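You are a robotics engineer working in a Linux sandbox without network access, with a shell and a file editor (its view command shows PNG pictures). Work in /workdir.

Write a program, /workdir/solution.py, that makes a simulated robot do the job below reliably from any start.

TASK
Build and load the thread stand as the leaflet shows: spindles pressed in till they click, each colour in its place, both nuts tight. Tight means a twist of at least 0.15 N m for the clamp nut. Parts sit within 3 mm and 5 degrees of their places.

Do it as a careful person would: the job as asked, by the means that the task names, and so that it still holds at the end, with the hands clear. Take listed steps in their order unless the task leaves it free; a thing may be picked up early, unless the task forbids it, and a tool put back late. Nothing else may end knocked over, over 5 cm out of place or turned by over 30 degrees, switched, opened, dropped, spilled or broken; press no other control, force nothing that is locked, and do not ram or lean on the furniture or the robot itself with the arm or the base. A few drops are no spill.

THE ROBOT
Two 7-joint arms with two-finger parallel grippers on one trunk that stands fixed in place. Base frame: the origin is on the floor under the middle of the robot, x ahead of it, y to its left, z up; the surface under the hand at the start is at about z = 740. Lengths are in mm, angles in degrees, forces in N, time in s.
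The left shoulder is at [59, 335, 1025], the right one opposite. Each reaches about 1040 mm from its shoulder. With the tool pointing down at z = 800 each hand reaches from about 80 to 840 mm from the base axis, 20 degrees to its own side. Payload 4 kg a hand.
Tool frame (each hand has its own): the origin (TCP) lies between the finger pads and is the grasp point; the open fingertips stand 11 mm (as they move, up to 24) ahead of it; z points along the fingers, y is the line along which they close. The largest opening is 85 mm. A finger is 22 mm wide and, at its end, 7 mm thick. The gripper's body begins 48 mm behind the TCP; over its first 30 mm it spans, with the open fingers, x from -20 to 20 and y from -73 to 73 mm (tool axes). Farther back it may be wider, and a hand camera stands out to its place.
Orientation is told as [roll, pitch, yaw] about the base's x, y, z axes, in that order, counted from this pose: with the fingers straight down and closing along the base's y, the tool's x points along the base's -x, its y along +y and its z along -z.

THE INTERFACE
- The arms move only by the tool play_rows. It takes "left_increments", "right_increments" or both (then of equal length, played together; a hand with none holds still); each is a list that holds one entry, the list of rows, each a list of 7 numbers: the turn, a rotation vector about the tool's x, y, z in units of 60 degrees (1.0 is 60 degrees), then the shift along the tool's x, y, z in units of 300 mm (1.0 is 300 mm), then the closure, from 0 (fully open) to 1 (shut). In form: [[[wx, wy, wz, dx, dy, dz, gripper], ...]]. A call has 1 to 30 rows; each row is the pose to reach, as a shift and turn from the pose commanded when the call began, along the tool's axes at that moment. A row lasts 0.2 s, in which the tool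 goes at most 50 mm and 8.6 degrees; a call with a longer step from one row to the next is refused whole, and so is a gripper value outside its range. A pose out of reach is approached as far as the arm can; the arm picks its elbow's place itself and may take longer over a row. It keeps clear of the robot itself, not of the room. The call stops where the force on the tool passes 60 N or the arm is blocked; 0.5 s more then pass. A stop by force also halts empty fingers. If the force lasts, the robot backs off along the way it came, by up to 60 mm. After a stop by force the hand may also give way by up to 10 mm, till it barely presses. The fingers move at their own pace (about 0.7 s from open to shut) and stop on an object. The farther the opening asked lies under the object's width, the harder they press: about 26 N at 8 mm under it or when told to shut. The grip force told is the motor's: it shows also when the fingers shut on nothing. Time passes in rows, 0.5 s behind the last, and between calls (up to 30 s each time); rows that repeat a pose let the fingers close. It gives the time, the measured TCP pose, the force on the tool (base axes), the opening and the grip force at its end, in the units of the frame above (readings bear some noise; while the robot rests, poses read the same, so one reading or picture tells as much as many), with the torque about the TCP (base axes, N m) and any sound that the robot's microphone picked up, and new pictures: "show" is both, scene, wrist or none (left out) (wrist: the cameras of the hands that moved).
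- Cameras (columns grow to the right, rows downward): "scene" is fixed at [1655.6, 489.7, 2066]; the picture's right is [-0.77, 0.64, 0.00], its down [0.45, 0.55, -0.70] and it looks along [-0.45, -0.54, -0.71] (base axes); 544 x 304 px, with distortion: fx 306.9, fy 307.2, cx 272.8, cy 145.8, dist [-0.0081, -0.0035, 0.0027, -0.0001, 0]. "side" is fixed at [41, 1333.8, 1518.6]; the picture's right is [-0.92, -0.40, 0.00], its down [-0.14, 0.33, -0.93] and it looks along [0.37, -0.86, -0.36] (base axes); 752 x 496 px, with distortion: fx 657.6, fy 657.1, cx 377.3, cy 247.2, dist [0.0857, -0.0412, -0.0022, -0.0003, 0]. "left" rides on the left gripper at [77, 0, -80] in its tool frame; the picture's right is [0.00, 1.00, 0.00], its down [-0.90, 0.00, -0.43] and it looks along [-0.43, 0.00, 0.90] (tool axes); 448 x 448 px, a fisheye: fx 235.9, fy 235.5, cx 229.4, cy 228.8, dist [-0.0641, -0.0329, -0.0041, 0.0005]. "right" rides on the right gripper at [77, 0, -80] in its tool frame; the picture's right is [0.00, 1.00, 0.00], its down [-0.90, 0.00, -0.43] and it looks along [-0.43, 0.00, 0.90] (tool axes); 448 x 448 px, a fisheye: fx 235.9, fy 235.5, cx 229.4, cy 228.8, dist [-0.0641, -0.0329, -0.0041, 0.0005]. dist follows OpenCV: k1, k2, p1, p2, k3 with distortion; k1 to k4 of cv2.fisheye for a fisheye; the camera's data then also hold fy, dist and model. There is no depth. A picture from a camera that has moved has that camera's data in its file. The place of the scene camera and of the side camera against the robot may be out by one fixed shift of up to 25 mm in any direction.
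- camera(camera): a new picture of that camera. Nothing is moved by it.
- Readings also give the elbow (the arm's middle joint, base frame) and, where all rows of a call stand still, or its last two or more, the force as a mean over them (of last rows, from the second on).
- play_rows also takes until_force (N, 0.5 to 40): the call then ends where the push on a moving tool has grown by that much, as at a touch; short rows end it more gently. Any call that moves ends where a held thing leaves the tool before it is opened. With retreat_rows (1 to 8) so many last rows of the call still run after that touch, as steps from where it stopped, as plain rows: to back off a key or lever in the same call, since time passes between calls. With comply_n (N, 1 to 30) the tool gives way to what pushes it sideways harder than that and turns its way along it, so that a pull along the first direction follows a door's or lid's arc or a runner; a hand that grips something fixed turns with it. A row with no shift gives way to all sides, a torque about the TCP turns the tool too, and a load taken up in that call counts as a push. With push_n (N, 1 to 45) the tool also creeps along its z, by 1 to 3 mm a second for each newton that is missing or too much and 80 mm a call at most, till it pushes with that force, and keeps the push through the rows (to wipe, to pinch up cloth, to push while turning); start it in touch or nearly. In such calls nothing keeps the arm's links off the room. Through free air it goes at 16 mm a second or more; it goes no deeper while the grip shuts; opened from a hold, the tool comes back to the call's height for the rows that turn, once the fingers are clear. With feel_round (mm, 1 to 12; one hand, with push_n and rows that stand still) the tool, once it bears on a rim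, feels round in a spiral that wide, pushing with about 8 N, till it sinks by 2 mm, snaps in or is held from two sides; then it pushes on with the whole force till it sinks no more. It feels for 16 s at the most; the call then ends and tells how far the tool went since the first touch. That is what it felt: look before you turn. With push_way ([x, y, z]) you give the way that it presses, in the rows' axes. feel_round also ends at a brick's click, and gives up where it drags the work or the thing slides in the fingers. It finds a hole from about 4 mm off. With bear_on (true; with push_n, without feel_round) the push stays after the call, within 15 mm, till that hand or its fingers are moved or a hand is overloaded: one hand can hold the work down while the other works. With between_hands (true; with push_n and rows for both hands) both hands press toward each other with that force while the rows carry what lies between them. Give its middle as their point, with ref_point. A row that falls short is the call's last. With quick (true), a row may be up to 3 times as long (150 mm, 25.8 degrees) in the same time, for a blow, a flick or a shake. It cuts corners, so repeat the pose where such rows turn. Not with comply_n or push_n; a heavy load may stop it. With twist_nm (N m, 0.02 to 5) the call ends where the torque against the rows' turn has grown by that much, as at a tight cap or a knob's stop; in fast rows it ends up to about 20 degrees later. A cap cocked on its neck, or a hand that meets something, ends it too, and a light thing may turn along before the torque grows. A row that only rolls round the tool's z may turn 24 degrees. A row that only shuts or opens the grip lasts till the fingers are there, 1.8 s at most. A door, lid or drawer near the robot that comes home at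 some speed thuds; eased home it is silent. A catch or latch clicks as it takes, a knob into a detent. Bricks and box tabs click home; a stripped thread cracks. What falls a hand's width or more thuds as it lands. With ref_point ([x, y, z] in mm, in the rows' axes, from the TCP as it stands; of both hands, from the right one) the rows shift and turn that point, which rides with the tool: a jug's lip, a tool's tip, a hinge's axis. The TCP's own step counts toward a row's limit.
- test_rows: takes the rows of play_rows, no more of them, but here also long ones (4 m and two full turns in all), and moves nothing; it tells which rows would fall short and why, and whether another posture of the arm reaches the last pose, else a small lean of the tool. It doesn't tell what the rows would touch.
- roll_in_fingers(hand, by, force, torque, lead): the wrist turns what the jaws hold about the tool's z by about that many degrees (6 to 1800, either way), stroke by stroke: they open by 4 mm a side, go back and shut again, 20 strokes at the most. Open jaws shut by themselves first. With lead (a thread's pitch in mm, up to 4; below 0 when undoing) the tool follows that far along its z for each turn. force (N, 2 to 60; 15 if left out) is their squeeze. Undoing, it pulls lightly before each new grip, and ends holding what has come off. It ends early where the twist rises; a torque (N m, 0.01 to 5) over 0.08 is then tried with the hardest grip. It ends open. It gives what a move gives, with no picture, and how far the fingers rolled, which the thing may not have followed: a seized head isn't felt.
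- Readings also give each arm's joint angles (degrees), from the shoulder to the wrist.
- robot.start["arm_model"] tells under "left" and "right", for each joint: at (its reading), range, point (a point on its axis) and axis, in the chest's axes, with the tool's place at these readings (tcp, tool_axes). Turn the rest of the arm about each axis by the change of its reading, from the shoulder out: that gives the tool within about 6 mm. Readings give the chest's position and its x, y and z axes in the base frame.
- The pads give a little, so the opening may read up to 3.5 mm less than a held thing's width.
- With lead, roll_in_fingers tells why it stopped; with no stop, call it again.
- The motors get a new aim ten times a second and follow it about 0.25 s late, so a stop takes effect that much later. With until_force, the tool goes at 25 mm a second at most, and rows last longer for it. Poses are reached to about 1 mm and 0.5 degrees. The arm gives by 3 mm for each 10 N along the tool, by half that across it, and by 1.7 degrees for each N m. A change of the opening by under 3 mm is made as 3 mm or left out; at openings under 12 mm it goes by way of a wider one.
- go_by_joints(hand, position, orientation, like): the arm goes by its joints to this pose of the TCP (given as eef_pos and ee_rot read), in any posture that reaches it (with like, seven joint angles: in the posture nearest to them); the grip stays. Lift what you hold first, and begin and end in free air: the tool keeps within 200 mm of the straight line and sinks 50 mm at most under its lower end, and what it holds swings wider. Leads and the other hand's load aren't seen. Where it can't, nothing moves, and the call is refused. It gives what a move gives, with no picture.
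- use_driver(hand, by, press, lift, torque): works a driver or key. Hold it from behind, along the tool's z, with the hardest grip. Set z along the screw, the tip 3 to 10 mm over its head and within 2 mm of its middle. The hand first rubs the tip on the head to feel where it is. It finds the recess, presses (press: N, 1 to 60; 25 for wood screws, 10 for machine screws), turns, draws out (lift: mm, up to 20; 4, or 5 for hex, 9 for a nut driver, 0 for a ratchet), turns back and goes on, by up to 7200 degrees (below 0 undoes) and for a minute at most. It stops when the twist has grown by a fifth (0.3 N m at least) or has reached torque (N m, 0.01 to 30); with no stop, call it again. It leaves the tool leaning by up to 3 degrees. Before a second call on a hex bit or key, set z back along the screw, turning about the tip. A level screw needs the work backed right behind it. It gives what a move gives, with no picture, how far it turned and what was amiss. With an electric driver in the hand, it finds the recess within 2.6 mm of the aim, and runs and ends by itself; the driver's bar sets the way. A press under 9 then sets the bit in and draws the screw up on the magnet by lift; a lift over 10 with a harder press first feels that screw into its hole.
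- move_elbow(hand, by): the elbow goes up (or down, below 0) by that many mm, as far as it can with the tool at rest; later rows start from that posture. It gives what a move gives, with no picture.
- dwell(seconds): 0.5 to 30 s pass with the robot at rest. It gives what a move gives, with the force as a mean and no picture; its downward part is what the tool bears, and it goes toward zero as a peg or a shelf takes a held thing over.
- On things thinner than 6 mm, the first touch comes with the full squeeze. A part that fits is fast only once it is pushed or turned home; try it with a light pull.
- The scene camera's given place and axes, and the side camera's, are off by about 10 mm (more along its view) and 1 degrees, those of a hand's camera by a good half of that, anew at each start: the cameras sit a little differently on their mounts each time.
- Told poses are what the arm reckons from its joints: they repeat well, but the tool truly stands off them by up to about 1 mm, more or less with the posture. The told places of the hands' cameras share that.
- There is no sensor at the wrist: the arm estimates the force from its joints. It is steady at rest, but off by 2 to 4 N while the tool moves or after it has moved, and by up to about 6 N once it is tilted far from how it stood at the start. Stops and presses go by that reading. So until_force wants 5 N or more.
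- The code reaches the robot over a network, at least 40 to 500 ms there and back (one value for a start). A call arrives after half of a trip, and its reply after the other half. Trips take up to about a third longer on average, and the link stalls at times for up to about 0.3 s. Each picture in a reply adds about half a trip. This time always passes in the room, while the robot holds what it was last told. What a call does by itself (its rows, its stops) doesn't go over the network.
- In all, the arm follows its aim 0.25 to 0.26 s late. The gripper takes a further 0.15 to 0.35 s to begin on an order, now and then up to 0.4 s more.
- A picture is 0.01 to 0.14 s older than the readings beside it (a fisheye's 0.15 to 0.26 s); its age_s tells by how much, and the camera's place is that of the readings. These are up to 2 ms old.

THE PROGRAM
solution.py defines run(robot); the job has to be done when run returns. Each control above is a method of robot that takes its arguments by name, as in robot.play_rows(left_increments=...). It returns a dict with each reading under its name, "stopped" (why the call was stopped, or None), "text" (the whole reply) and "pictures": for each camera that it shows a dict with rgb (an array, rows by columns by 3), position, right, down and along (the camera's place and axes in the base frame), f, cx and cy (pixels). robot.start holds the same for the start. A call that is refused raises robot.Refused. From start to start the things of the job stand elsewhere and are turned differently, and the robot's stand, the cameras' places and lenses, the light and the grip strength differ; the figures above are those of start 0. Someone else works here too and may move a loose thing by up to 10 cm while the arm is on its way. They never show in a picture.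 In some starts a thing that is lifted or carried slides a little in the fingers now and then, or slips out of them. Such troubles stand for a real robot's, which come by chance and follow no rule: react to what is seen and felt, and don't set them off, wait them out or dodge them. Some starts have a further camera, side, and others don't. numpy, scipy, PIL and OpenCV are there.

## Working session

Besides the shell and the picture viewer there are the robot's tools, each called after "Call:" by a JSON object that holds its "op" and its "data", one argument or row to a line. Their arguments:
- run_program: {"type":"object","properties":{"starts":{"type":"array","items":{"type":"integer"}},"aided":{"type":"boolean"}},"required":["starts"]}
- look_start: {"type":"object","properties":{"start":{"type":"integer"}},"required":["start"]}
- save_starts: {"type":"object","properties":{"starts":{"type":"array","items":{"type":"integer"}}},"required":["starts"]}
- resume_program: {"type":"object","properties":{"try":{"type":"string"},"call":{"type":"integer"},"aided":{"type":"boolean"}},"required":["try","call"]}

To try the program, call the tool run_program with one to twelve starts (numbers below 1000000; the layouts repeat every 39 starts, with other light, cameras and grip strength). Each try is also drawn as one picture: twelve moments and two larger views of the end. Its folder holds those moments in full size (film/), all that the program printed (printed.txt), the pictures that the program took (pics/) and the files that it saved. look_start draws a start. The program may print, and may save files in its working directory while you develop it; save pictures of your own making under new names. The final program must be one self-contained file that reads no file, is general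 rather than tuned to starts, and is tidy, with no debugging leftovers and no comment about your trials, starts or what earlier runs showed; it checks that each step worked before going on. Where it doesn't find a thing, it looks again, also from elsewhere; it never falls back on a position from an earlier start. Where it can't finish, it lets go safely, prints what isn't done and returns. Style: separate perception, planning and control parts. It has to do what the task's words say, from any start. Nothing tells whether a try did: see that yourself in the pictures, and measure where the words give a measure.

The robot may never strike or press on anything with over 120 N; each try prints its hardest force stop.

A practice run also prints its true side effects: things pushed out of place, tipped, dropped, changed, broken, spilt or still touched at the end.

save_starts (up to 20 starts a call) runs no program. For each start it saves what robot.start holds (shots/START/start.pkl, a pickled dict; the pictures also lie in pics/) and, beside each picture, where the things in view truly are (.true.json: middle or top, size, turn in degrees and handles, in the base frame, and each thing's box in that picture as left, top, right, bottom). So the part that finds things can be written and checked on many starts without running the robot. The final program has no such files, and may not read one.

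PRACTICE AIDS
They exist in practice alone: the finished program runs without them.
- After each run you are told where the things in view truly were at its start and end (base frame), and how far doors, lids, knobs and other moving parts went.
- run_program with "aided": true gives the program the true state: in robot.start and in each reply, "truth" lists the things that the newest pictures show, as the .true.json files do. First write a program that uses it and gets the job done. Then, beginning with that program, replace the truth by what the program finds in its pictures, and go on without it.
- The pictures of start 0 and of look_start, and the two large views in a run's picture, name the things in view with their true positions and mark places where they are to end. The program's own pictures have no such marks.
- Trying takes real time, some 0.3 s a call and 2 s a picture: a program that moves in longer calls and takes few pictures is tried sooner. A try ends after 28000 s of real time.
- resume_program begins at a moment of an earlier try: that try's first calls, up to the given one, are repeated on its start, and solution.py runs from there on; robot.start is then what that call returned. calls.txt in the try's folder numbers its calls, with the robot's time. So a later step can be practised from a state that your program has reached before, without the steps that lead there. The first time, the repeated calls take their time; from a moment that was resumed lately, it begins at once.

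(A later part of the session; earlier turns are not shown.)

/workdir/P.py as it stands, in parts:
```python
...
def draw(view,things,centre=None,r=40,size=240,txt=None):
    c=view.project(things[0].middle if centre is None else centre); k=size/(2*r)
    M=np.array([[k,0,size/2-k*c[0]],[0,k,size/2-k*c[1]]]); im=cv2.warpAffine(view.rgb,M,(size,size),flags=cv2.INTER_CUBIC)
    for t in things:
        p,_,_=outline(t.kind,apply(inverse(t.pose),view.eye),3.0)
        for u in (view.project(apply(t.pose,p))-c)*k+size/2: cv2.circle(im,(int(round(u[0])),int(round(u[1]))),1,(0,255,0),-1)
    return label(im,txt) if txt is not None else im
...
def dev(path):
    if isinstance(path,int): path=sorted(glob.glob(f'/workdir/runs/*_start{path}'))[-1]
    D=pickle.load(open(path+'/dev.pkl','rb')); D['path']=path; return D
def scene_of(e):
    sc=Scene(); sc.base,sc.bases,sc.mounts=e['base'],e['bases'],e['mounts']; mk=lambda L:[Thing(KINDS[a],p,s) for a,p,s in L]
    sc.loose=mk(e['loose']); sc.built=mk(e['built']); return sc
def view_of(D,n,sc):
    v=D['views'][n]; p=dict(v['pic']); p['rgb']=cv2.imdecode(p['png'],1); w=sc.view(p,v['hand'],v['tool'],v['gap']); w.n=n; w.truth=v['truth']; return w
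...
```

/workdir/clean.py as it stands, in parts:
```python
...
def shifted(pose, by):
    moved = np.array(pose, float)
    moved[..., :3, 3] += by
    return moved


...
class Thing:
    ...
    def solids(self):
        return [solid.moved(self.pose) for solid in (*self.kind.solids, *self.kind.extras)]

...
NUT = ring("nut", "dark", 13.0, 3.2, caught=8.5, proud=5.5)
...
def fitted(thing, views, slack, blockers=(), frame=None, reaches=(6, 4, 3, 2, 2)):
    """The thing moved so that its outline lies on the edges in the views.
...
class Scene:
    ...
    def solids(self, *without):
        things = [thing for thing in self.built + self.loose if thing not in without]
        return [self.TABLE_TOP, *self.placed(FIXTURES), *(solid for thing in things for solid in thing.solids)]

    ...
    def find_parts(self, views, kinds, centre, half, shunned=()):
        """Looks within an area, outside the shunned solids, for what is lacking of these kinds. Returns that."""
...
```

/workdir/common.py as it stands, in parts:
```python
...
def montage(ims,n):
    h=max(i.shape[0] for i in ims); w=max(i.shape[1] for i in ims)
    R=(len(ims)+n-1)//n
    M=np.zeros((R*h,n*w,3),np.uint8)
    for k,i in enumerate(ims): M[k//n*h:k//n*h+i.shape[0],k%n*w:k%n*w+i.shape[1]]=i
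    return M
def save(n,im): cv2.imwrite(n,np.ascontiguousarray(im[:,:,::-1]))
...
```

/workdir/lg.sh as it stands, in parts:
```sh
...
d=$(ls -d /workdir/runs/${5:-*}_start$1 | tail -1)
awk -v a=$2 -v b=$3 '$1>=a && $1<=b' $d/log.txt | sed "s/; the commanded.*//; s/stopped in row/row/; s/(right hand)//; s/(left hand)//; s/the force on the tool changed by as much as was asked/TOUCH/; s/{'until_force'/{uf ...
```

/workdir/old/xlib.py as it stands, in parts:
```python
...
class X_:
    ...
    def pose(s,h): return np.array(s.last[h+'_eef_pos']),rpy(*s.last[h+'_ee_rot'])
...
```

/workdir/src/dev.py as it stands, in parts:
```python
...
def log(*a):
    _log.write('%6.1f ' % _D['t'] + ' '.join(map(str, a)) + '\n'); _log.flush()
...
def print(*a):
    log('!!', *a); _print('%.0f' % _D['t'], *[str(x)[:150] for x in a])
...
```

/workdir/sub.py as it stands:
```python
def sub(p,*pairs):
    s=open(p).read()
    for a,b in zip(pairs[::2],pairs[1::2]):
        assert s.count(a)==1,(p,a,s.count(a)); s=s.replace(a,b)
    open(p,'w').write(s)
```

```bash
cd /workdir && cat > t57.py <<'E'
import re,glob,sys,numpy as np
for f in sorted(glob.glob('runs/0*_start*/log.txt')):
    if f[5:8]<(sys.argv[1] if len(sys.argv)>1 else '014') or f[5:8]=='019': continue
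    L=open(f).read().split('\n'); last=-99
    for i,l in enumerate(L):
        if 'left the tool' in l and '> play' in l:
            t=float(l[:7])
            if t-last<8: continue
            last=t
            m=re.search(r'\[([-\d.]+),([-\d.]+),([-\d.]+)\] \[.*F \[[-\d.]+,[-\d.]+,([-\d.]+)\] gap ([\d.]+)',l); p=np.array([float(m[k]) for k in (1,2,3)])
            kind=[re.search(r'(?:: |OFF )(.*?) (left|right) (direct|detour)',q)[1] for q in L[:i] if ' PLAN ' in q][-1]
            nx=[q for q in L[i:i+90] if 'found '+kind in q or 'Stopped' in q][:1]; r=''
            if nx and 'found' in nx[0]:
                n=re.search(r'\[([-\d.]+),([-\d.]+),([-\d.]+)\] ([\d.]+) tilt (\d+)',nx[0]); r='off %3.0f tilt %s'%(np.hypot(float(n[1])-p[0],float(n[2])-p[1]),n[5])
            print(kind.split()[-1].ljust(8),f[5:-8].replace('_start',':').ljust(8),'t%5.0f'%t,p.round().astype(int),'F',m[4],'gap',m[5],r)
E
python3 t57.py | sort
```

```text
Traceback (most recent call last):
  File "/workdir/t57.py", line 11, in <module>
    kind=[re.search(r'(?:: |OFF )(.*?) (left|right) (direct|detour)',q)[1] for q in L[:i] if ' PLAN ' in q][-1]
          ~~~~~~~~~~~~~~~~~~~~~~~~~~~~~~~~~~~~~~~~~~~~~~~~~~~~~~~~~~~~~^^^
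TypeError: 'NoneType' object is not subscriptable
```

```bash
cd /workdir && python3 - <<'E'
from sub import sub
sub('t57.py',"""[re.search(r'(?:: |OFF )(.*?) (left|right) (direct|detour)',q)[1] for q in L[:i] if ' PLAN ' in q][-1]""","""[k[1] for q in L[:i] if ' PLAN ' in q for k in [re.search(r'(\\w+ cone|\\w+) (left|right) (direct|detour)',q)] if k][-1]""")
E
python3 t57.py | sort
```

```text
1        014:13   t  277 [ 602 -149  840] F -1.0 gap 0.0 Traceback (most recent call last):
  File "/workdir/t57.py", line 14, in <module>
    n=re.search(r'\[([-\d.]+),([-\d.]+),([-\d.]+)\] ([\d.]+) tilt (\d+)',nx[0]); r='off %3.0f tilt %s'%(np.hypot(float(n[1])-p[0],float(n[2])-p[1]),n[5])
                                                                                                                       ~^^^
TypeError: 'NoneType' object is not subscriptable
```

```bash
cd /workdir && sed -i "s/else '014'/else '016'/" t57.py && python3 t57.py | sort
```

```text
cone     016:45   t  933 [396 297 830] F 1.0 gap 20.9 off  61 tilt 94
cone     016:48   t  576 [468 406 842] F 7.0 gap 21.2 off   1 tilt 0
cone     016:58   t  777 [574  90 840] F -0.0 gap 0.0 off  72 tilt 0
cone     016:73   t  890 [636 336 902] F -2.0 gap 0.0 off   7 tilt 0
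cone     017:104  t  834 [526 375 862] F 0.0 gap 0.0 off  13 tilt 0
cone     017:115  t  536 [653 216 868] F -0.0 gap 23.5 off  18 tilt 174
cone     020:54   t  802 [462 340 846] F 0.0 gap 0.0 off  23 tilt 0
cone     020:54   t  836 [454 277 846] F 11.0 gap 0.0 off   8 tilt 0
cone     020:54   t  918 [475 194 876] F -0.0 gap 0.0 off  33 tilt 0
cone     020:55   t  719 [357 133 842] F 13.0 gap 22.0 off   6 tilt 0
cone     020:66   t  728 [471 254 871] F -2.0 gap 10.3 off  13 tilt 0
cone     021:51   t  796 [384 221 841] F 7.0 gap 7.6 
cone     021:71   t  681 [597 153 845] F 0.0 gap 0.0 off  15 tilt 0
cone     021:71   t  714 [608 155 869] F 2.0 gap 23.7 off   9 tilt 0
nut      016:43   t 1661 [ 606  -95 1030] F -0.0 gap 0.0 
nut      016:45   t 2083 [ 643 -144  900] F -0.0 gap 23.2 off 249 tilt 49
nut      016:59   t 1824 [ 546  -87 1018] F 1.0 gap 0.0 
post     016:43   t  951 [ 572 -247  944] F 0.0 gap 0.0 off  28 tilt 90
post     016:45   t 1073 [ 542 -203  956] F -1.0 gap 0.0 off  51 tilt 0
post     016:68   t  623 [ 535 -295  926] F 1.0 gap 5.7 
post     016:68   t 1102 [ 568 -180  944] F 2.0 gap 5.7 off 197 tilt 98
post     020:49   t  965 [ 552 -107  962] F -1.0 gap 0.0 off  94 tilt 90
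post     020:63   t  925 [ 556 -174  958] F 1.0 gap 0.0 off  71 tilt 0
spindle  016:45   t  280 [ 492 -404  835] F -1.0 gap 0.0 off  10 tilt 106
spindle  016:52   t  263 [ 484 -135  852] F 1.0 gap 0.0 off  56 tilt 106
spindle  016:58   t  544 [ 634 -328  840] F 0.0 gap 0.0 off  31 tilt 106
spindle  016:73   t  365 [ 704 -185  842] F 2.0 gap 0.0 off  56 tilt 106
spindle  017:104  t  427 [ 662 -110  803] F 1.0 gap 0.0 off  36 tilt 106
spindle  017:104  t  535 [600  30 933] F 0.0 gap 0.0 off  38 tilt 106
spindle  020:63   t  212 [ 442 -291  897] F 1.0 gap 0.0 off  30 tilt 106
spindle  020:63   t  465 [ 712 -220  814] F 2.0 gap 0.0 off  10 tilt 106
spindle  020:66   t  496 [ 506 -201  838] F -1.0 gap 0.0 off  70 tilt 106
```

```bash
cd /workdir && cat t18.py t35.py; grep -v '    >' runs/021_start111/log.txt | awk '$1>936' | grep -v "height\|hold view\|cone \|in place" | sed "s/ real [0-9]*//; s/\.0\b//g; s/'//g; s/  */ /g" | cut -c1-140 | head -64; OMP_NUM_THREADS=1 timeout 200 python3 t18.py 111:124 111:131
```

```text
from P import *
# replays rechecks: t18.py start:view ...
ims=[]
for a in sys.argv[1:]:
    s,n=map(int,a.split(':')); D=dev(s); e=[e for e in D['events'] if e['name']=='recheck' and e['views'][0]==n][0]
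    sc=scene_of(e); th=sc.loose[e['index']]; v=view_of(D,n,sc); th.views=[view_of(D,k,sc) for k in e['earlier']]; earlier=list(th.views)
    if th.kind is BAR and D['path'].count('014'): th.pose=sc.base@STORES[2][1]; th.views=[]
    old=Thing(th.kind,th.pose.copy()); others=sc.solids(th); V=[v]+th.views[:3]
    seen=settled(th,V,others); one=fitted(seen,[v],(2,2,.1,.05,.05,.05),others,reaches=(3,2,2))
    print(a,th.kind.name,e['earlier'],'support',round(seen.support,2),round(one.support,2),is_plausible(seen,V,others),err(old,v.truth),'>',err(seen,v.truth),'->',sc.recheck(th,v),err(th,v.truth))
    r=200 if th.kind.is_long else 50
    ims+=[draw(v,[old],r=r,size=300,txt=a),draw(v,[seen],old.middle,r=r,size=300)]
    ims+=[draw(earlier[0],[seen],old.middle,r=r*.6,size=300)] if earlier else [ims[-1]*0]
save('v/a.png',montage(ims,6 if len(ims)>9 else 3))
from P import *
# t35.py start x y z views... : crops about a point
D=dev(int(sys.argv[1])); p=np.array(list(map(float,sys.argv[2:5]))); sc=scene_of(D['events'][-1])
save('v/a.png',montage([draw(view_of(D,int(n),sc),[],p,r=35,size=280,txt=n) for n in sys.argv[5:]],3))
 936.9 search [spindle] [633,-240,764] [63,63] views 167 3 2s
 936.9 found spindle [633,-240,764] 0.60 tilt 106 true-seen [-0.5,-0.8,-0.2] tilt 106/106
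 936.9 search [spindle] [606,-14,770] [290,590] views 138 26 4s
1029.2 search [spindle] [606,-14,770] [290,590] views 138 58 8s
1029.2 PLAN spindle 6: post right detour to [435,-275,753] tilt 0 cost 1.4 from [671,-245,849] tilt 0 tool 0 0 hold [-0,0,141.5] w 14 28 28 
1050.9 recheck True post view 202 0.79 moved [0,0.3,12.9] true-seen [-1.4,-0.7,-26.1] tilt 0/0
1050.9 !! Setback with spindle 6: it lies otherwise than it seemed
1061.1 follow base [0,0,0]
1061.1 PLAN spindle 6: post right detour to [435,-274,753] tilt 0 cost 1.9 from [671,-244,862] tilt 0 tool 0 0 hold [-0,0,141.5] w 14 28 28 
1070.1 recheck True post view 206 0.73 moved [-0.4,0.1,0.5] true-seen [-1.1,-0.8,-26.6] tilt 0/0
1086.5 recheck True post view 208 0.76 moved [-0.8,0.2,-0] true-seen [-0.5,0.1,-0.5] tilt 0/0
1098.2 follow base [0,0,0]
1098.2 PLAN spindle 6: spindle right detour to [454,-354,770] tilt 106 cost 22.6 from [633,-240,764] tilt 106 tool 19 25 hold [16.2,-28.5,2]
1110.2 recheck True spindle view 212 0.77 moved [-0.2,-0,0.1] true-seen [-0.3,-0.7,-0.2] tilt 106/106
1132.7 recheck True spindle view 214 0.96 moved [0.8,0.5,0.1] true-seen [-1.2,-0,-0.2] tilt 106/106
1143.8 follow base [0,0,0]
1143.8 PLAN spindle 6: spindle right direct cost 7.1 from [458,-371,764] tilt 106 tool 56 50 hold [-17.7,0,32.4] w 12.9 26.9 26.9 0.2s
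1148.6 recheck True spindle view 218 0.97 moved [-0.4,0.4,-0] true-seen [-0.8,-0.4,-0.2] tilt 106/106
1176.2 PLAN the bobbin: bobbin left direct cost 3.2 from [511,280,758] tilt 0 tool 10 10 hold [-3.9,0,27.9] w 20.8 34.8 34.8 0.5s
1187.4 recheck True bobbin view 221 0.80 moved [-0.5,0.4,0] true-seen [-0.2,0,-0.1] tilt 0/0
1372.8 PLAN the left post: post right direct cost 1.3 from [434,-274,836] tilt 0 tool 20 20 hold [-2.1,0,139.7] w 14 28 28 0.4s
1380.5 recheck True post view 242 0.87 moved [0.1,0.7,0.1] true-seen [-0.5,-0.6,-0.6] tilt 0/0
1402.2 PLAN the right post: post right direct cost 0.4 from [672,-324,837] tilt 0 tool 0 0 hold [-0,0,141.5] w 14 28 28 0.2s
1410.8 recheck True post view 245 0.74 moved [-0.3,-0.3,13.8] true-seen [-1.3,-0.7,-14.5] tilt 0/0
1410.8 !! Setback with the right post: it lies otherwise than it seemed
1410.8 PLAN the right post: post right direct cost 0.4 from [671,-324,850] tilt 0 tool 0 0 hold [-0,0,141.5] w 14 28 28 0.2s
1415.3 recheck True post view 246 0.69 moved [0.1,0.1,-0] true-seen [-1.3,-0.9,-14.5] tilt 0/0
1432.6 PLAN the guide bar: guide bar right direct cost 1 from [453,-15,766] tilt 0 tool 0 0 hold [36,0,18.2] w 22 36 36 0.4s
1441.2 recheck True guide bar view 249 0.99 moved [0.4,0.2,-0] true-seen [-1.2,-0.5,-0.1] tilt 0/0
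1461 PLAN the left nut: nut right detour to [459,9,753] tilt 0 cost 8.6 from [698,-402,758] tilt 0 tool 0 0 hold [-0,0,26] w 26 40 40 2.4s
1467.6 recheck True nut view 252 1.00 moved [-0.1,-0.1,0] no truth
1490.6 recheck True nut view 254 1.00 moved [1.9,0.5,0.1] no truth
1490.6 PLAN the left nut: nut left direct cost 3 from [461,9,758] tilt 0 tool 0 0 hold [-0,0,28] w 26 40 40 0.4s
1499.9 recheck True nut view 255 1.00 moved [-0.8,-0.3,-0] no truth
1709.6 PLAN the right nut: nut right detour to [457,-35,760] tilt 35 cost 13.7 from [698,-317,765] tilt 90 tool 0 55 hold [14,0,15] w 26 40 
1719.5 recheck False nut view 258 0.69 moved [0,0,0] no truth
1719.5 !! Setback with the right nut: it is not where it was seen
1730.8 search [nut] [698,-317,752] [190,190] views 259 3 1s
1730.8 found nut [698,-314,765] 0.41 tilt 90 no truth
1743.3 search [nut] [698,-314,765] [44,44] views 262 3 1s
1743.3 found nut [701,-304,767] 0.50 tilt 81 no truth
1743.3 search [nut] [698,-317,752] [190,190] views 259 3 1s
1743.3 found nut [698,-295,765] 0.51 tilt 90 no truth
1757.2 search [nut] [698,-295,765] [44,44] views 265 3 1s
1757.2 found nut [700,-299,764] 0.58 tilt 81 no truth
1757.2 search [nut] [698,-317,752] [190,190] views 259 3 1s
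1757.2 found nut [698,-259,765] 0.51 tilt 90 no truth
1770.9 search [nut] [698,-259,765] [44,44] views 268 3 1s
1770.9 found nut [701,-296,765] 0.57 tilt 81 no truth
1800.7 search [nut] [606,-14,770] [290,590] views 271 12 3s
1800.7 found nut [639,117,784] 0.51 tilt 37 no truth
1814.5 search [nut] [639,117,784] [44,44] views 283 3 0s
1814.5 found nut [635,110,765] 0.55 tilt 81 no truth
1814.5 search [nut] [606,-14,770] [290,590] views 271 12 2s
1814.5 found nut [698,-293,765] 0.50 tilt 90 no truth
1831.1 search [nut] [698,-293,765] [44,44] views 286 3 1s
1831.1 search [nut] [606,-14,770] [290,590] views 271 12 2s
1831.1 found nut [698,-316,765] 0.36 tilt 90 no truth
1846.5 search [nut] [698,-316,765] [44,44] views 289 3 1s
1846.5 found nut [701,-285,767] 0.57 tilt 81 no truth
1882.8 search [nut] [606,-14,770] [290,590] views 271 26 4s
1882.8 found nut [698,-301,765] 0.51 tilt 90 no truth
1902.2 search [nut] [698,-301,765] [44,44] views 306 3 1s
1902.2 search [nut] [606,-14,770] [290,590] views 271 26 4s
111:124 spindle [37, 38, 36] support 0.56 0.34 True [-0.6, -1.2, -0.2] tilt 106/106 > [-0.6, -1.1, -0.2] tilt 106/106 -> False [-0.6, -1.2, -0.2] tilt 106/106
111:131 spindle [129, 130, 128] support 0.58 0.45 True [-1.1, -0.7, -0.2] tilt 106/106 > [-0.7, -0.9, -0.2] tilt 106/106 -> False [-1.1, -0.7, -0.2] tilt 106/106
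```

View /workdir/v/a.png

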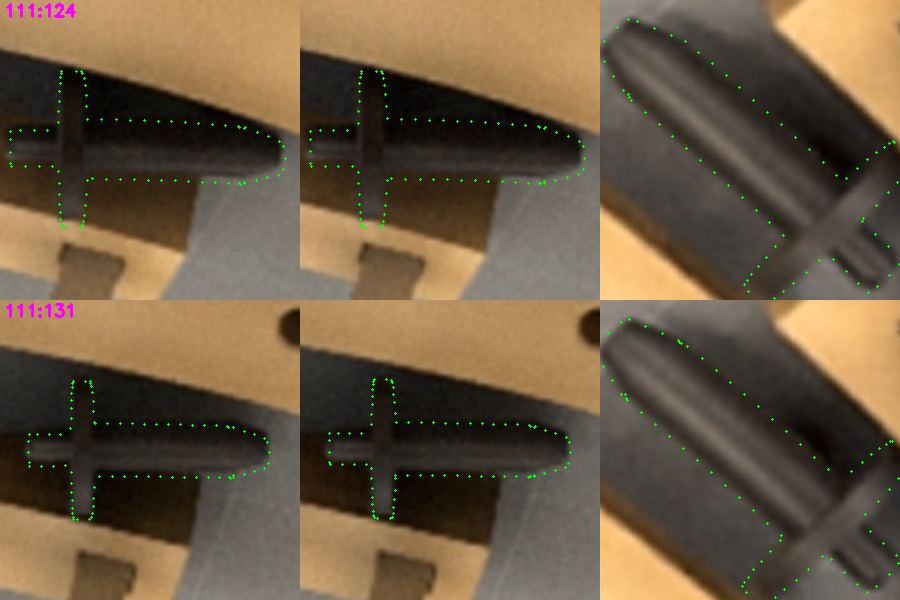

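```bash
cd /workdir && cat > t58.py <<'E'
from P import *
D=dev(111); ims=[]
for n,p in ((39,(375,-199,753)),(56,(375,-199,753)),(62,(698,-314,765))):
    e=[e for e in D['events'] if e['name']=='search' and e['views'][0]==n][0]
    sc=scene_of(e); V=[view_of(D,k,sc) for k in e['views']]
    t=sc.find_parts(V,[NUT],e['centre'],e['half'])[0]; o=sc.solids(t)
    sh=[fitted(Thing(NUT,shifted(t.pose,s*t.pose[:3,1]*(1,1,0))),V,(1,1,.1,.05,.05,.05),o,reaches=(2,2)).support for s in (-26,-13,13,26)]
    print(n,t.middle,t.tilt,t.support,np.round(sh,2),t.pose[:3,1])
    ims+=[draw(v,[t],r=36,size=280,txt=v.n) for v in V]
save('v/a.png',montage(ims,3))
E
OMP_NUM_THREADS=1 timeout 200 python3 t58.py
```

```text
39 [ 375.   -199.18  752.99] 89.99997293911633 0.5996284066494376 [0.07 0.22 0.15 0.08] [ 0.1  -1.   -0.02]
56 [ 374.98 -199.29  752.99] 90.00018847029541 0.597497556807239 [0.08 0.2  0.12 0.12] [ 0.1  -0.99 -0.02]
62 [ 698.11 -314.01  765.13] 89.99972797467858 0.6175356832267893 [0.28 0.54 0.55 0.46] [-0.01  1.   -0.01]
```

View /workdir/v/a.png

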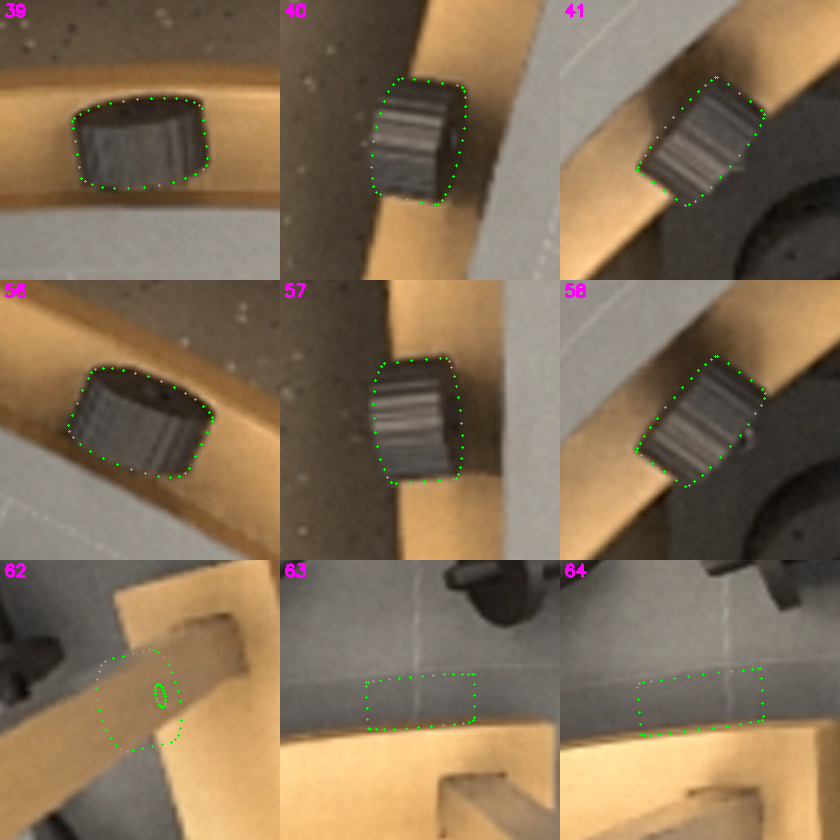

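```bash
cd /workdir && ls && wc -l src/*.py && cat build.sh && cat sub.py
```

```text
P.py
ba.py
build.sh
cal0.pkl
cal12.pkl
cal12b.pkl
clean.py
common.py
e1.py
e2.py
e3.py
e4.py
e5.py
e6.py
e7.py
keep_clean_018.py
lg.sh
mk.sh
mock.py
mock0.py
off.pkl
old
pics
runs
shots
show.py
solution.py
src
start0
sub.py
t1.py
t10.py
t11.py
t12.py
t13.py
t14.py
t15.py
t16.py
t17.py
t18.py
t19.py
t2.py
t20.py
t21.py
t22.py
t23.py
t24.py
t25.py
t26.py
t27.py
t28.py
t29.py
t3.py
t30.py
t31.py
t32.py
t33.py
t34.py
t35.py
t36.py
t37.py
t38.py
t39.py
t4.py
t40.py
t41.py
t42.py
t43.py
t44.py
t45.py
t46.py
t47.py
t48.py
t49.py
t5.py
t50.py
t51.py
t52.py
t53.py
t54.py
t55.py
t56.py
t57.py
t58.py
t6.py
t7.py
t8.py
t9.py
tmp
v
   215 src/a_geometry.py
    51 src/b_hand.py
   173 src/b_kit.py
   124 src/c_scene.py
   527 src/c_sight.py
   317 src/d_grasp.py
   254 src/d_motion.py
    98 src/dev.py
   150 src/f_arm.py
   367 src/g_job.py
  2276 total
#!/bin/bash
# build.sh [dev]: joins the parts into solution.py
cd /workdir/src; cat a_geometry.py b_hand.py b_kit.py c_sight.py c_scene.py d_motion.py d_grasp.py f_arm.py g_job.py > ../clean.py
cp ../clean.py ../solution.py
for x in "$@"; do cat $x.py >> ../solution.py; done
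wc -l ../solution.py
def sub(p,*pairs):
    s=open(p).read()
    for a,b in zip(pairs[::2],pairs[1::2]):
        assert s.count(a)==1,(p,a,s.count(a)); s=s.replace(a,b)
    open(p,'w').write(s)
```

```bash
cd /workdir && cat src/g_job.py
```

```text
class Lookout:
    """Moves the hands' cameras about, one arm at a time, and hands their pictures to the scene."""
    OVERVIEWS = ((520, 0), (560, -220), (560, 220), (700, 0), (400, 0))
    # Ever closer sweeps: the spots to look at, from the base and mirrored, and from how far.
    SWEEPS = ((((130, 200), (130, 400), (-20, 460), (-170, 400), (-20, 300), (-170, 180)), 310),
              (((-225, 60), (-225, 190), (-225, 320), (-225, 450), (-90, 450), (50, 450), (190, 450)), 190),
              (grid((-200, -60, 80, 200), (70, 210, 350, 490)), 220))
    BASE_VIEWS = ((280, 0, 0, 15), (210, 0.25, -0.55, 60), (220, 0, 0.45, 120), (160, 0, 0, 180))
    PARTS = (*sorted(CONES, key=lambda kind: kind.look == "pale"), SPINDLE, NUT, BOBBIN, POST, BAR)
    TABLE_HALF, NEAR_HALF = (290, 590), (190, 190)

    def __init__(self, robot):
        self.robot, self.scene = robot, Scene()
        self.arms = {hand: Arm(robot, hand) for hand in HANDS}
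        self.out = list(HANDS)      # the hands that are over the table

    def airspace(self):
        """The terrain, filled up to where things may reach that the scene does not know."""
        return Terrain(self.scene.solids(), floor=POST_TOP if self.scene.lacking(POST) else LOOSE_TOP)

    def park(self, hand):
        arm = self.arms[hand]
        arm.opening = FULL_GAP
        arm.travel(arm.model.upright(330, 480, 1100), hand_shape(FULL_GAP), self.airspace())
        self.out.remove(hand)

    def use(self, hand):
        """The arm of a hand, once the other is out of its way."""
        for other in set(self.out) - {hand}:
            self.park(other)
        self.out = [hand]
        return self.arms[hand]

    def picture(self, arm):
        picture = self.robot.camera(camera=arm.hand)["pictures"][arm.hand]
        return self.scene.view(picture, arm.hand, arm.measured, arm.gap)

    def look(self, hand, target, distance, **wishes):
        """A list with a view of the target, which is empty if the camera cannot get there."""
        arm, airspace = self.use(hand), self.airspace()
        pose = viewpoint(arm.model, arm.joints, np.asarray(target, float), distance, airspace, **wishes)
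        if pose is None:
            return []
        try:
            arm.opening = FULL_GAP
            arm.travel(pose, hand_shape(FULL_GAP), airspace)
        except Setback:
            return []
        return [self.picture(arm)]

    def sweep(self, spots, distance):
        """Views of the spots, given from the base and mirrored, each side by the hand that belongs to it."""
        views = []
        for hand in sorted(HANDS, key=lambda hand: hand not in self.out):
            side = self.arms[hand].model.side
            for x, y in spots:
                target = (self.scene.base[0, 3] + x, self.scene.base[1, 3] + side * y, MAT_TOP)
                views += self.look(hand, target, distance, yaws=side * np.arange(60, 200, 15))
        return views

    def look_around(self, point, distance, reach=0):
        """Views from three sides of a point, and of so much more around it."""
        hand = self.out[0]
        if self.arms[hand].model.side * point[1] < -150:
            hand = HANDS[1 - HANDS.index(hand)]
        sides = [direction(azimuth) for azimuth in (180, 60, -60)]
        return sum((self.look(hand, point + reach * side, distance, sight=-UP - 0.35 * side) for side in sides), [])

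    def survey(self):
        """Finds the base and the parts, and how each camera is mounted."""
        for x, y in self.OVERVIEWS:
            views = self.look("right", (x, y, MAT_TOP), 380)
            if views and self.scene.find_base(views):
                break
        else:
            raise LookupError("the base is not to be seen")
        views = self.sweep(*self.SWEEPS[0])
        for hand in HANDS:
            views += self._calibrate(hand, views)
        shunned = self.scene.placed([UNDER_BAR])
        self._search(views, self.scene.base[:3, 3], self.TABLE_HALF, shunned)
        self.search_table(self.SWEEPS[1:], views, shunned)

    def _calibrate(self, hand, earlier):
        model, middle, views = self.arms[hand].model, self.scene.base[:3, 3], []
        outward = unit((middle - model.shoulder) * (1, 1, 0))
        for farther in (0, 30, 60):
            for distance, ahead, aside, yaw in self.BASE_VIEWS:
                sight = ahead * outward + aside * model.side * cross(UP, outward) - UP
                views += self.look(hand, middle, distance + farther, sight=sight,
                                   yaws=model.side * (yaw + np.array([-15, 0, 15])))
            if self.scene.calibrate(hand, earlier + views):
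                return views
        raise LookupError(f"the {hand} camera does not make out the base's holes")

    def check_base(self):
        """Looks whether the mat is still where it was."""
        views = self.look_around(self.scene.base[:3, 3], 300)
        if views:
            self.scene.follow_base(views)

    def _search(self, views, centre, half, shunned=()):
        """Finds what is lacking within an area, and goes for a closer look at whatever is not plain."""
        for _ in range(3):
            found = self.scene.find_parts(views, self.PARTS, centre, half, shunned)
            mistaken = [thing for thing in found if not (is_plain(thing) or self._inspect(thing))]
            shunned = [*shunned, *(solid for thing in mistaken for solid in thing.solids)]
            if not mistaken:
                return

    def _inspect(self, thing):
        """Finds a thing anew from close by. Returns whether it is likely to be there."""
        views = self.look_around(thing.middle, max(180, thing.kind.size))
        if len(views) < 2:
            return True
        thing.support /= 2
        self.scene.doubt(thing)
        found = self.scene.find_parts(views, [thing.kind], thing.middle, np.full(2, thing.kind.size / 2 + 25))
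        for doubtful in (thing for thing in found if thing.support < LIKELY):
            self.scene.doubt(doubtful)
        return any(thing in self.scene.loose for thing in found)

    def search_table(self, sweeps=SWEEPS, views=(), shunned=()):
        """Looks over the table, ever more closely, till no part is lacking."""
        for spots, distance in sweeps:
            if any(map(self.scene.lacking, self.PARTS)):
                views = [*views, *self.sweep(spots, distance)]
                self._search(views, self.scene.base[:3, 3], self.TABLE_HALF, shunned)
        self.scene.make_do()

    def search_near(self, point):
        """Looks near a point for what is lacking, and whether the parts there have been disturbed."""
        point = np.r_[point[:2], MAT_TOP]
        views = self.look_around(point, 250, reach=45)
        for thing in [thing for thing in self.scene.loose if norm((thing.middle - point)[:2]) < 130]:
            showing = nearest_views(views, thing.middle, 3)
            if showing and not any(self.scene.recheck(thing, view) for view in showing):
                self.scene.loose.remove(thing)
        if len(views) > 1:
            self._search(views, point, self.NEAR_HALF)

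    def shows_in_place(self, thing):
        views = self.look_around(thing.middle, 200)
        return bool(views) and self.scene.shows_in_place(thing, views)


class Job:
    """Takes the leaflet's steps in their order, each until it has worked."""
    MOVES, CLICK_FORCES = 14, (25.0, 36.0)
    THREAD_LEAD, TIGHT, ROLLS = 0.8, 0.25, 6

    def __init__(self, robot):
        self.lookout = Lookout(robot)
        self.scene, self.arms = self.lookout.scene, self.lookout.arms
        self.tactics = Tactics(self.scene, [arm.model for arm in self.arms.values()])
        self.steps = list(STEPS)
        self.setbacks = 0       # how many the present step has had
        self.carried = None     # the move whose thing is in the fingers
        self.astray = None      # where a thing was last known that is no longer there

    def run(self):
        self.lookout.survey()
        while self.steps:
            self.take(self.steps[0])
            self.steps.pop(0)

    def finish(self):
        """Sets down what a hand still holds and takes the hands clear."""
        for attempt in range(4):
            try:
                if attempt > 1 and self.carried:
                    self.set_down_here(self.carried)
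                self.empty_hand()
                for hand in list(self.lookout.out):
                    self.lookout.park(hand)
                return
            except Setback as setback:
                print(f"While clearing the hands: {setback}")

    def take(self, step):
        self.setbacks, self.tactics.failed = 0, []
        for _ in range(self.MOVES):
            move = None
            try:
                self.empty_hand()
                self.retrieve(step)
                move = self.plan(step)
                self.pick(move)
                if move.rest is None:
                    return self.fit(move)
                self.set_down(move)
            except Setback as setback:
                print(f"Setback with {step.name}: {setback}")
                self.setbacks += 1
                self.tactics.failed += [move] if move else []
        raise LookupError(f"no way has been found to fit {step.name}")

    def lose(self, thing):
        self.scene.lose(thing)
        self.astray = thing.middle

    def empty_hand(self):
        """After a setback: sets down what is in the fingers, or notes where it has left them."""
        move = self.carried
        if move and self.arms[move.hand].is_loaded:
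            self.set_down(self.tactics.way_to_drop_off(move))
        elif move:
            self.astray = self.arms[move.hand].pose[:3, 3]
            self.withdraw(move, move.start)

    def retrieve(self, step):
        """Looks for a thing that has gone astray: near by, in its own place, and then all over the table."""
        if self.setbacks % 4 == 3:
            self.lookout.check_base()
        if self.astray is not None:
            self.lookout.search_near(self.astray)
            in_place = Thing(step.kind, shifted(self.scene.base @ step.place, step.kind.proud * UP))
            is_near, self.astray = norm((self.astray - in_place.middle)[:2]) < 60, None
            if is_near and self.scene.lacking(step.kind) and self.lookout.shows_in_place(in_place):
                self.scene.loose.append(in_place)
            self.lookout.search_table()
        if not self.scene.candidates(step.kind):
            self.lookout.search_table()
        if not self.scene.candidates(step.kind):
            raise LookupError(f"{step.name} is not to be found")

    def plan(self, step):
        things = self.scene.candidates(step.kind)
        move = self.tactics.next_move(things, self.scene.base @ step.place, self.lookout.out[0])
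        if move is None:
            self.lose(max(things, key=self.scene.is_on_base))
            raise Setback("there is no way to grip it as it was seen")
        return move

    def pick(self, move):
        """Has a last look at the thing from above it, and grips it."""
        arm, thing, tool = self.lookout.use(move.hand), move.thing, move.start.pose @ move.hold
        arm.opening = FULL_GAP
        hover = hover_over(arm.model, tool, Terrain(self.scene.solids()))
        arm.travel(hover, hand_shape(FULL_GAP), self.lookout.airspace(), then=[backed_off(tool), tool])
        if not self.scene.recheck(thing, self.lookout.picture(arm)):
            self.lose(thing)
            raise Setback("it is not where it was seen")
        if not move.adapt(Terrain(self.scene.solids(thing))):
            raise Setback("it lies otherwise than it seemed")
        tool = move.start.pose @ move.hold
        arm.set_gap(move.start.opening)
        arm.move(shifted(backed_off(tool), 20 * UP), backed_off(tool))
        arm.feel_toward(tool)
        if arm.miss(tool) < 3.5:
            arm.set_gap(0)
        if not arm.holds(move.grip.width):
            self.lose(thing)
            self.withdraw(move, move.start)
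            raise Setback("the fingers did not get hold of it")
        move.close_at(arm.measured)
        self.scene.loose.remove(thing)
        self.carried = move

    def withdraw(self, move, stop):
        """Lets go, draws the fingers off and opens them wide. Returns the view from there."""
        arm = self.arms[move.hand]
        tool, self.carried = arm.pose, None
        arm.set_gap(min(max(stop.opening, arm.gap + 6 * arm.is_loaded), FULL_GAP))
        arm.move(backed_off(tool), hover_over(arm.model, tool, Terrain(self.scene.solids())), pace=18)
        arm.set_gap(FULL_GAP)
        return self.lookout.picture(arm)

    def carry(self, move):
        """Carries the thing over the move's end and looks how it is held. Returns whether that is about as it was."""
        arm, terrain, tool = self.arms[move.hand], Terrain(self.scene.solids()), move.end.pose @ move.hold
        rise = move.rise(arm.model, terrain)
        arm.travel(shifted(tool, rise), move.shape, terrain, then=[tool, hover_over(arm.model, tool, terrain)])
        arm.check_load()
        hold = hold_in(self.lookout.picture(arm), move.thing.kind, move.hold)
        if hold is not None and move.thing.kind is BAR:     # no other part shows its lean as well as it is known
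            move.hold = hold
            arm.move(shifted(move.end.pose @ hold, rise))
        return arm.holds(move.grip.width) and (hold is not None or move.thing.kind.look == "dark")

    def lower(self, move):
        arm = self.arms[move.hand]
        arm.feel_toward(shifted(move.end.pose @ move.hold, -6 * UP))
        arm.check_load()

    def height(self, move):
        """How far the thing in the fingers stands above the move's end."""
        return (self.arms[move.hand].measured @ inverse(move.hold) - move.end.pose)[2, 3]

    def set_down(self, move):
        self.carry(move)
        self.lower(move)
        thing = Thing(move.thing.kind, move.rest)
        self.scene.loose.append(thing)
        if not self.scene.recheck(thing, self.withdraw(move, move.end)):
            self.lose(thing)

    def set_down_here(self, move):
        arm = self.arms[move.hand]
        arm.feel_toward(shifted(arm.pose, (TABLE - arm.pose[2, 3]) * UP))
        self.withdraw(move, move.start)

    def fit(self, move):
        """Lowers the thing into its place, makes it fast and sees that it is there."""
        arm, kind = self.arms[move.hand], move.thing.kind
        move.end.pose = self.scene.bases[move.hand] @ inverse(self.scene.base) @ move.end.pose
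        if not self.carry(move) and self.setbacks < 4:
            raise Setback("it has slid in the fingers")
        arm.clicked = False
        self.lower(move)
        if self.height(move) > kind.caught:
            arm.feel_round()
        height = self.height(move)
        if kind is SPINDLE and height < kind.caught:
            self.click_in(move)
        if not (arm.clicked if kind is SPINDLE else arm.is_loaded and height < kind.caught):
            raise Setback("it does not go home")
        if kind is NUT:
            self.tighten(move)
        thing = Thing(kind, move.end.pose)
        self.scene.built.append(thing)
        view = self.withdraw(move, move.end)
        if kind not in (SPINDLE, NUT):
            self.confirm(thing, view, felt_home=height < 3.5)

    def click_in(self, move):
        """Presses a spindle in till it clicks. If it does not, it is set upright and pressed harder."""
        arm = self.arms[move.hand]
        for force in self.CLICK_FORCES:
            if not arm.clicked:
                arm.feel_toward(shifted(arm.pose, -24 * UP), force, pace=1.5)
            if not arm.clicked:
                arm.move(pose_of((arm.pose @ inverse(move.hold))[:3, 3], move.end.pose[:3, :3]) @ move.hold)

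    def tighten(self, move):
        """Screws a nut down till the twist tells that it is tight. The hand follows it down its thread."""
        arm = self.arms[move.hand]
        start, height, sunk = arm.pose[:3, 3], self.height(move), 0.0
        for _ in range(self.ROLLS):
            sunk += arm.roll(1800, lead=self.THREAD_LEAD, torque=self.TIGHT) / 360 * self.THREAD_LEAD
            if "twist" in (arm.reply["stopped"] or "") and height - sunk < 4:
                return
            arm.move(pose_of(start - min(sunk, NUT.proud) * UP, arm.pose[:3, :3]))
        raise Setback("it does not get tight")

    def confirm(self, thing, view, felt_home):
        """Sees that a part that is not fastened has stayed in its place. One that felt home must show elsewhere."""
        if self.scene.shows_in_place(thing, [view]) or self.lookout.shows_in_place(thing):
            return
        self.scene.built.remove(thing)
        lacking = self.scene.lacking(thing.kind)
        self.lookout.search_near(thing.middle)
        if not felt_home or self.scene.lacking(thing.kind) < lacking:
            self.astray = thing.middle
            raise Setback("it does not show in its place")
        self.scene.built.append(thing)


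def run(robot):
    job = Job(robot)
    try:
        job.run()
    except (Setback, LookupError) as trouble:
        print(f"Stopped: {trouble}. Not done: {', '.join(step.name for step in job.steps)}.")
    job.finish()
```

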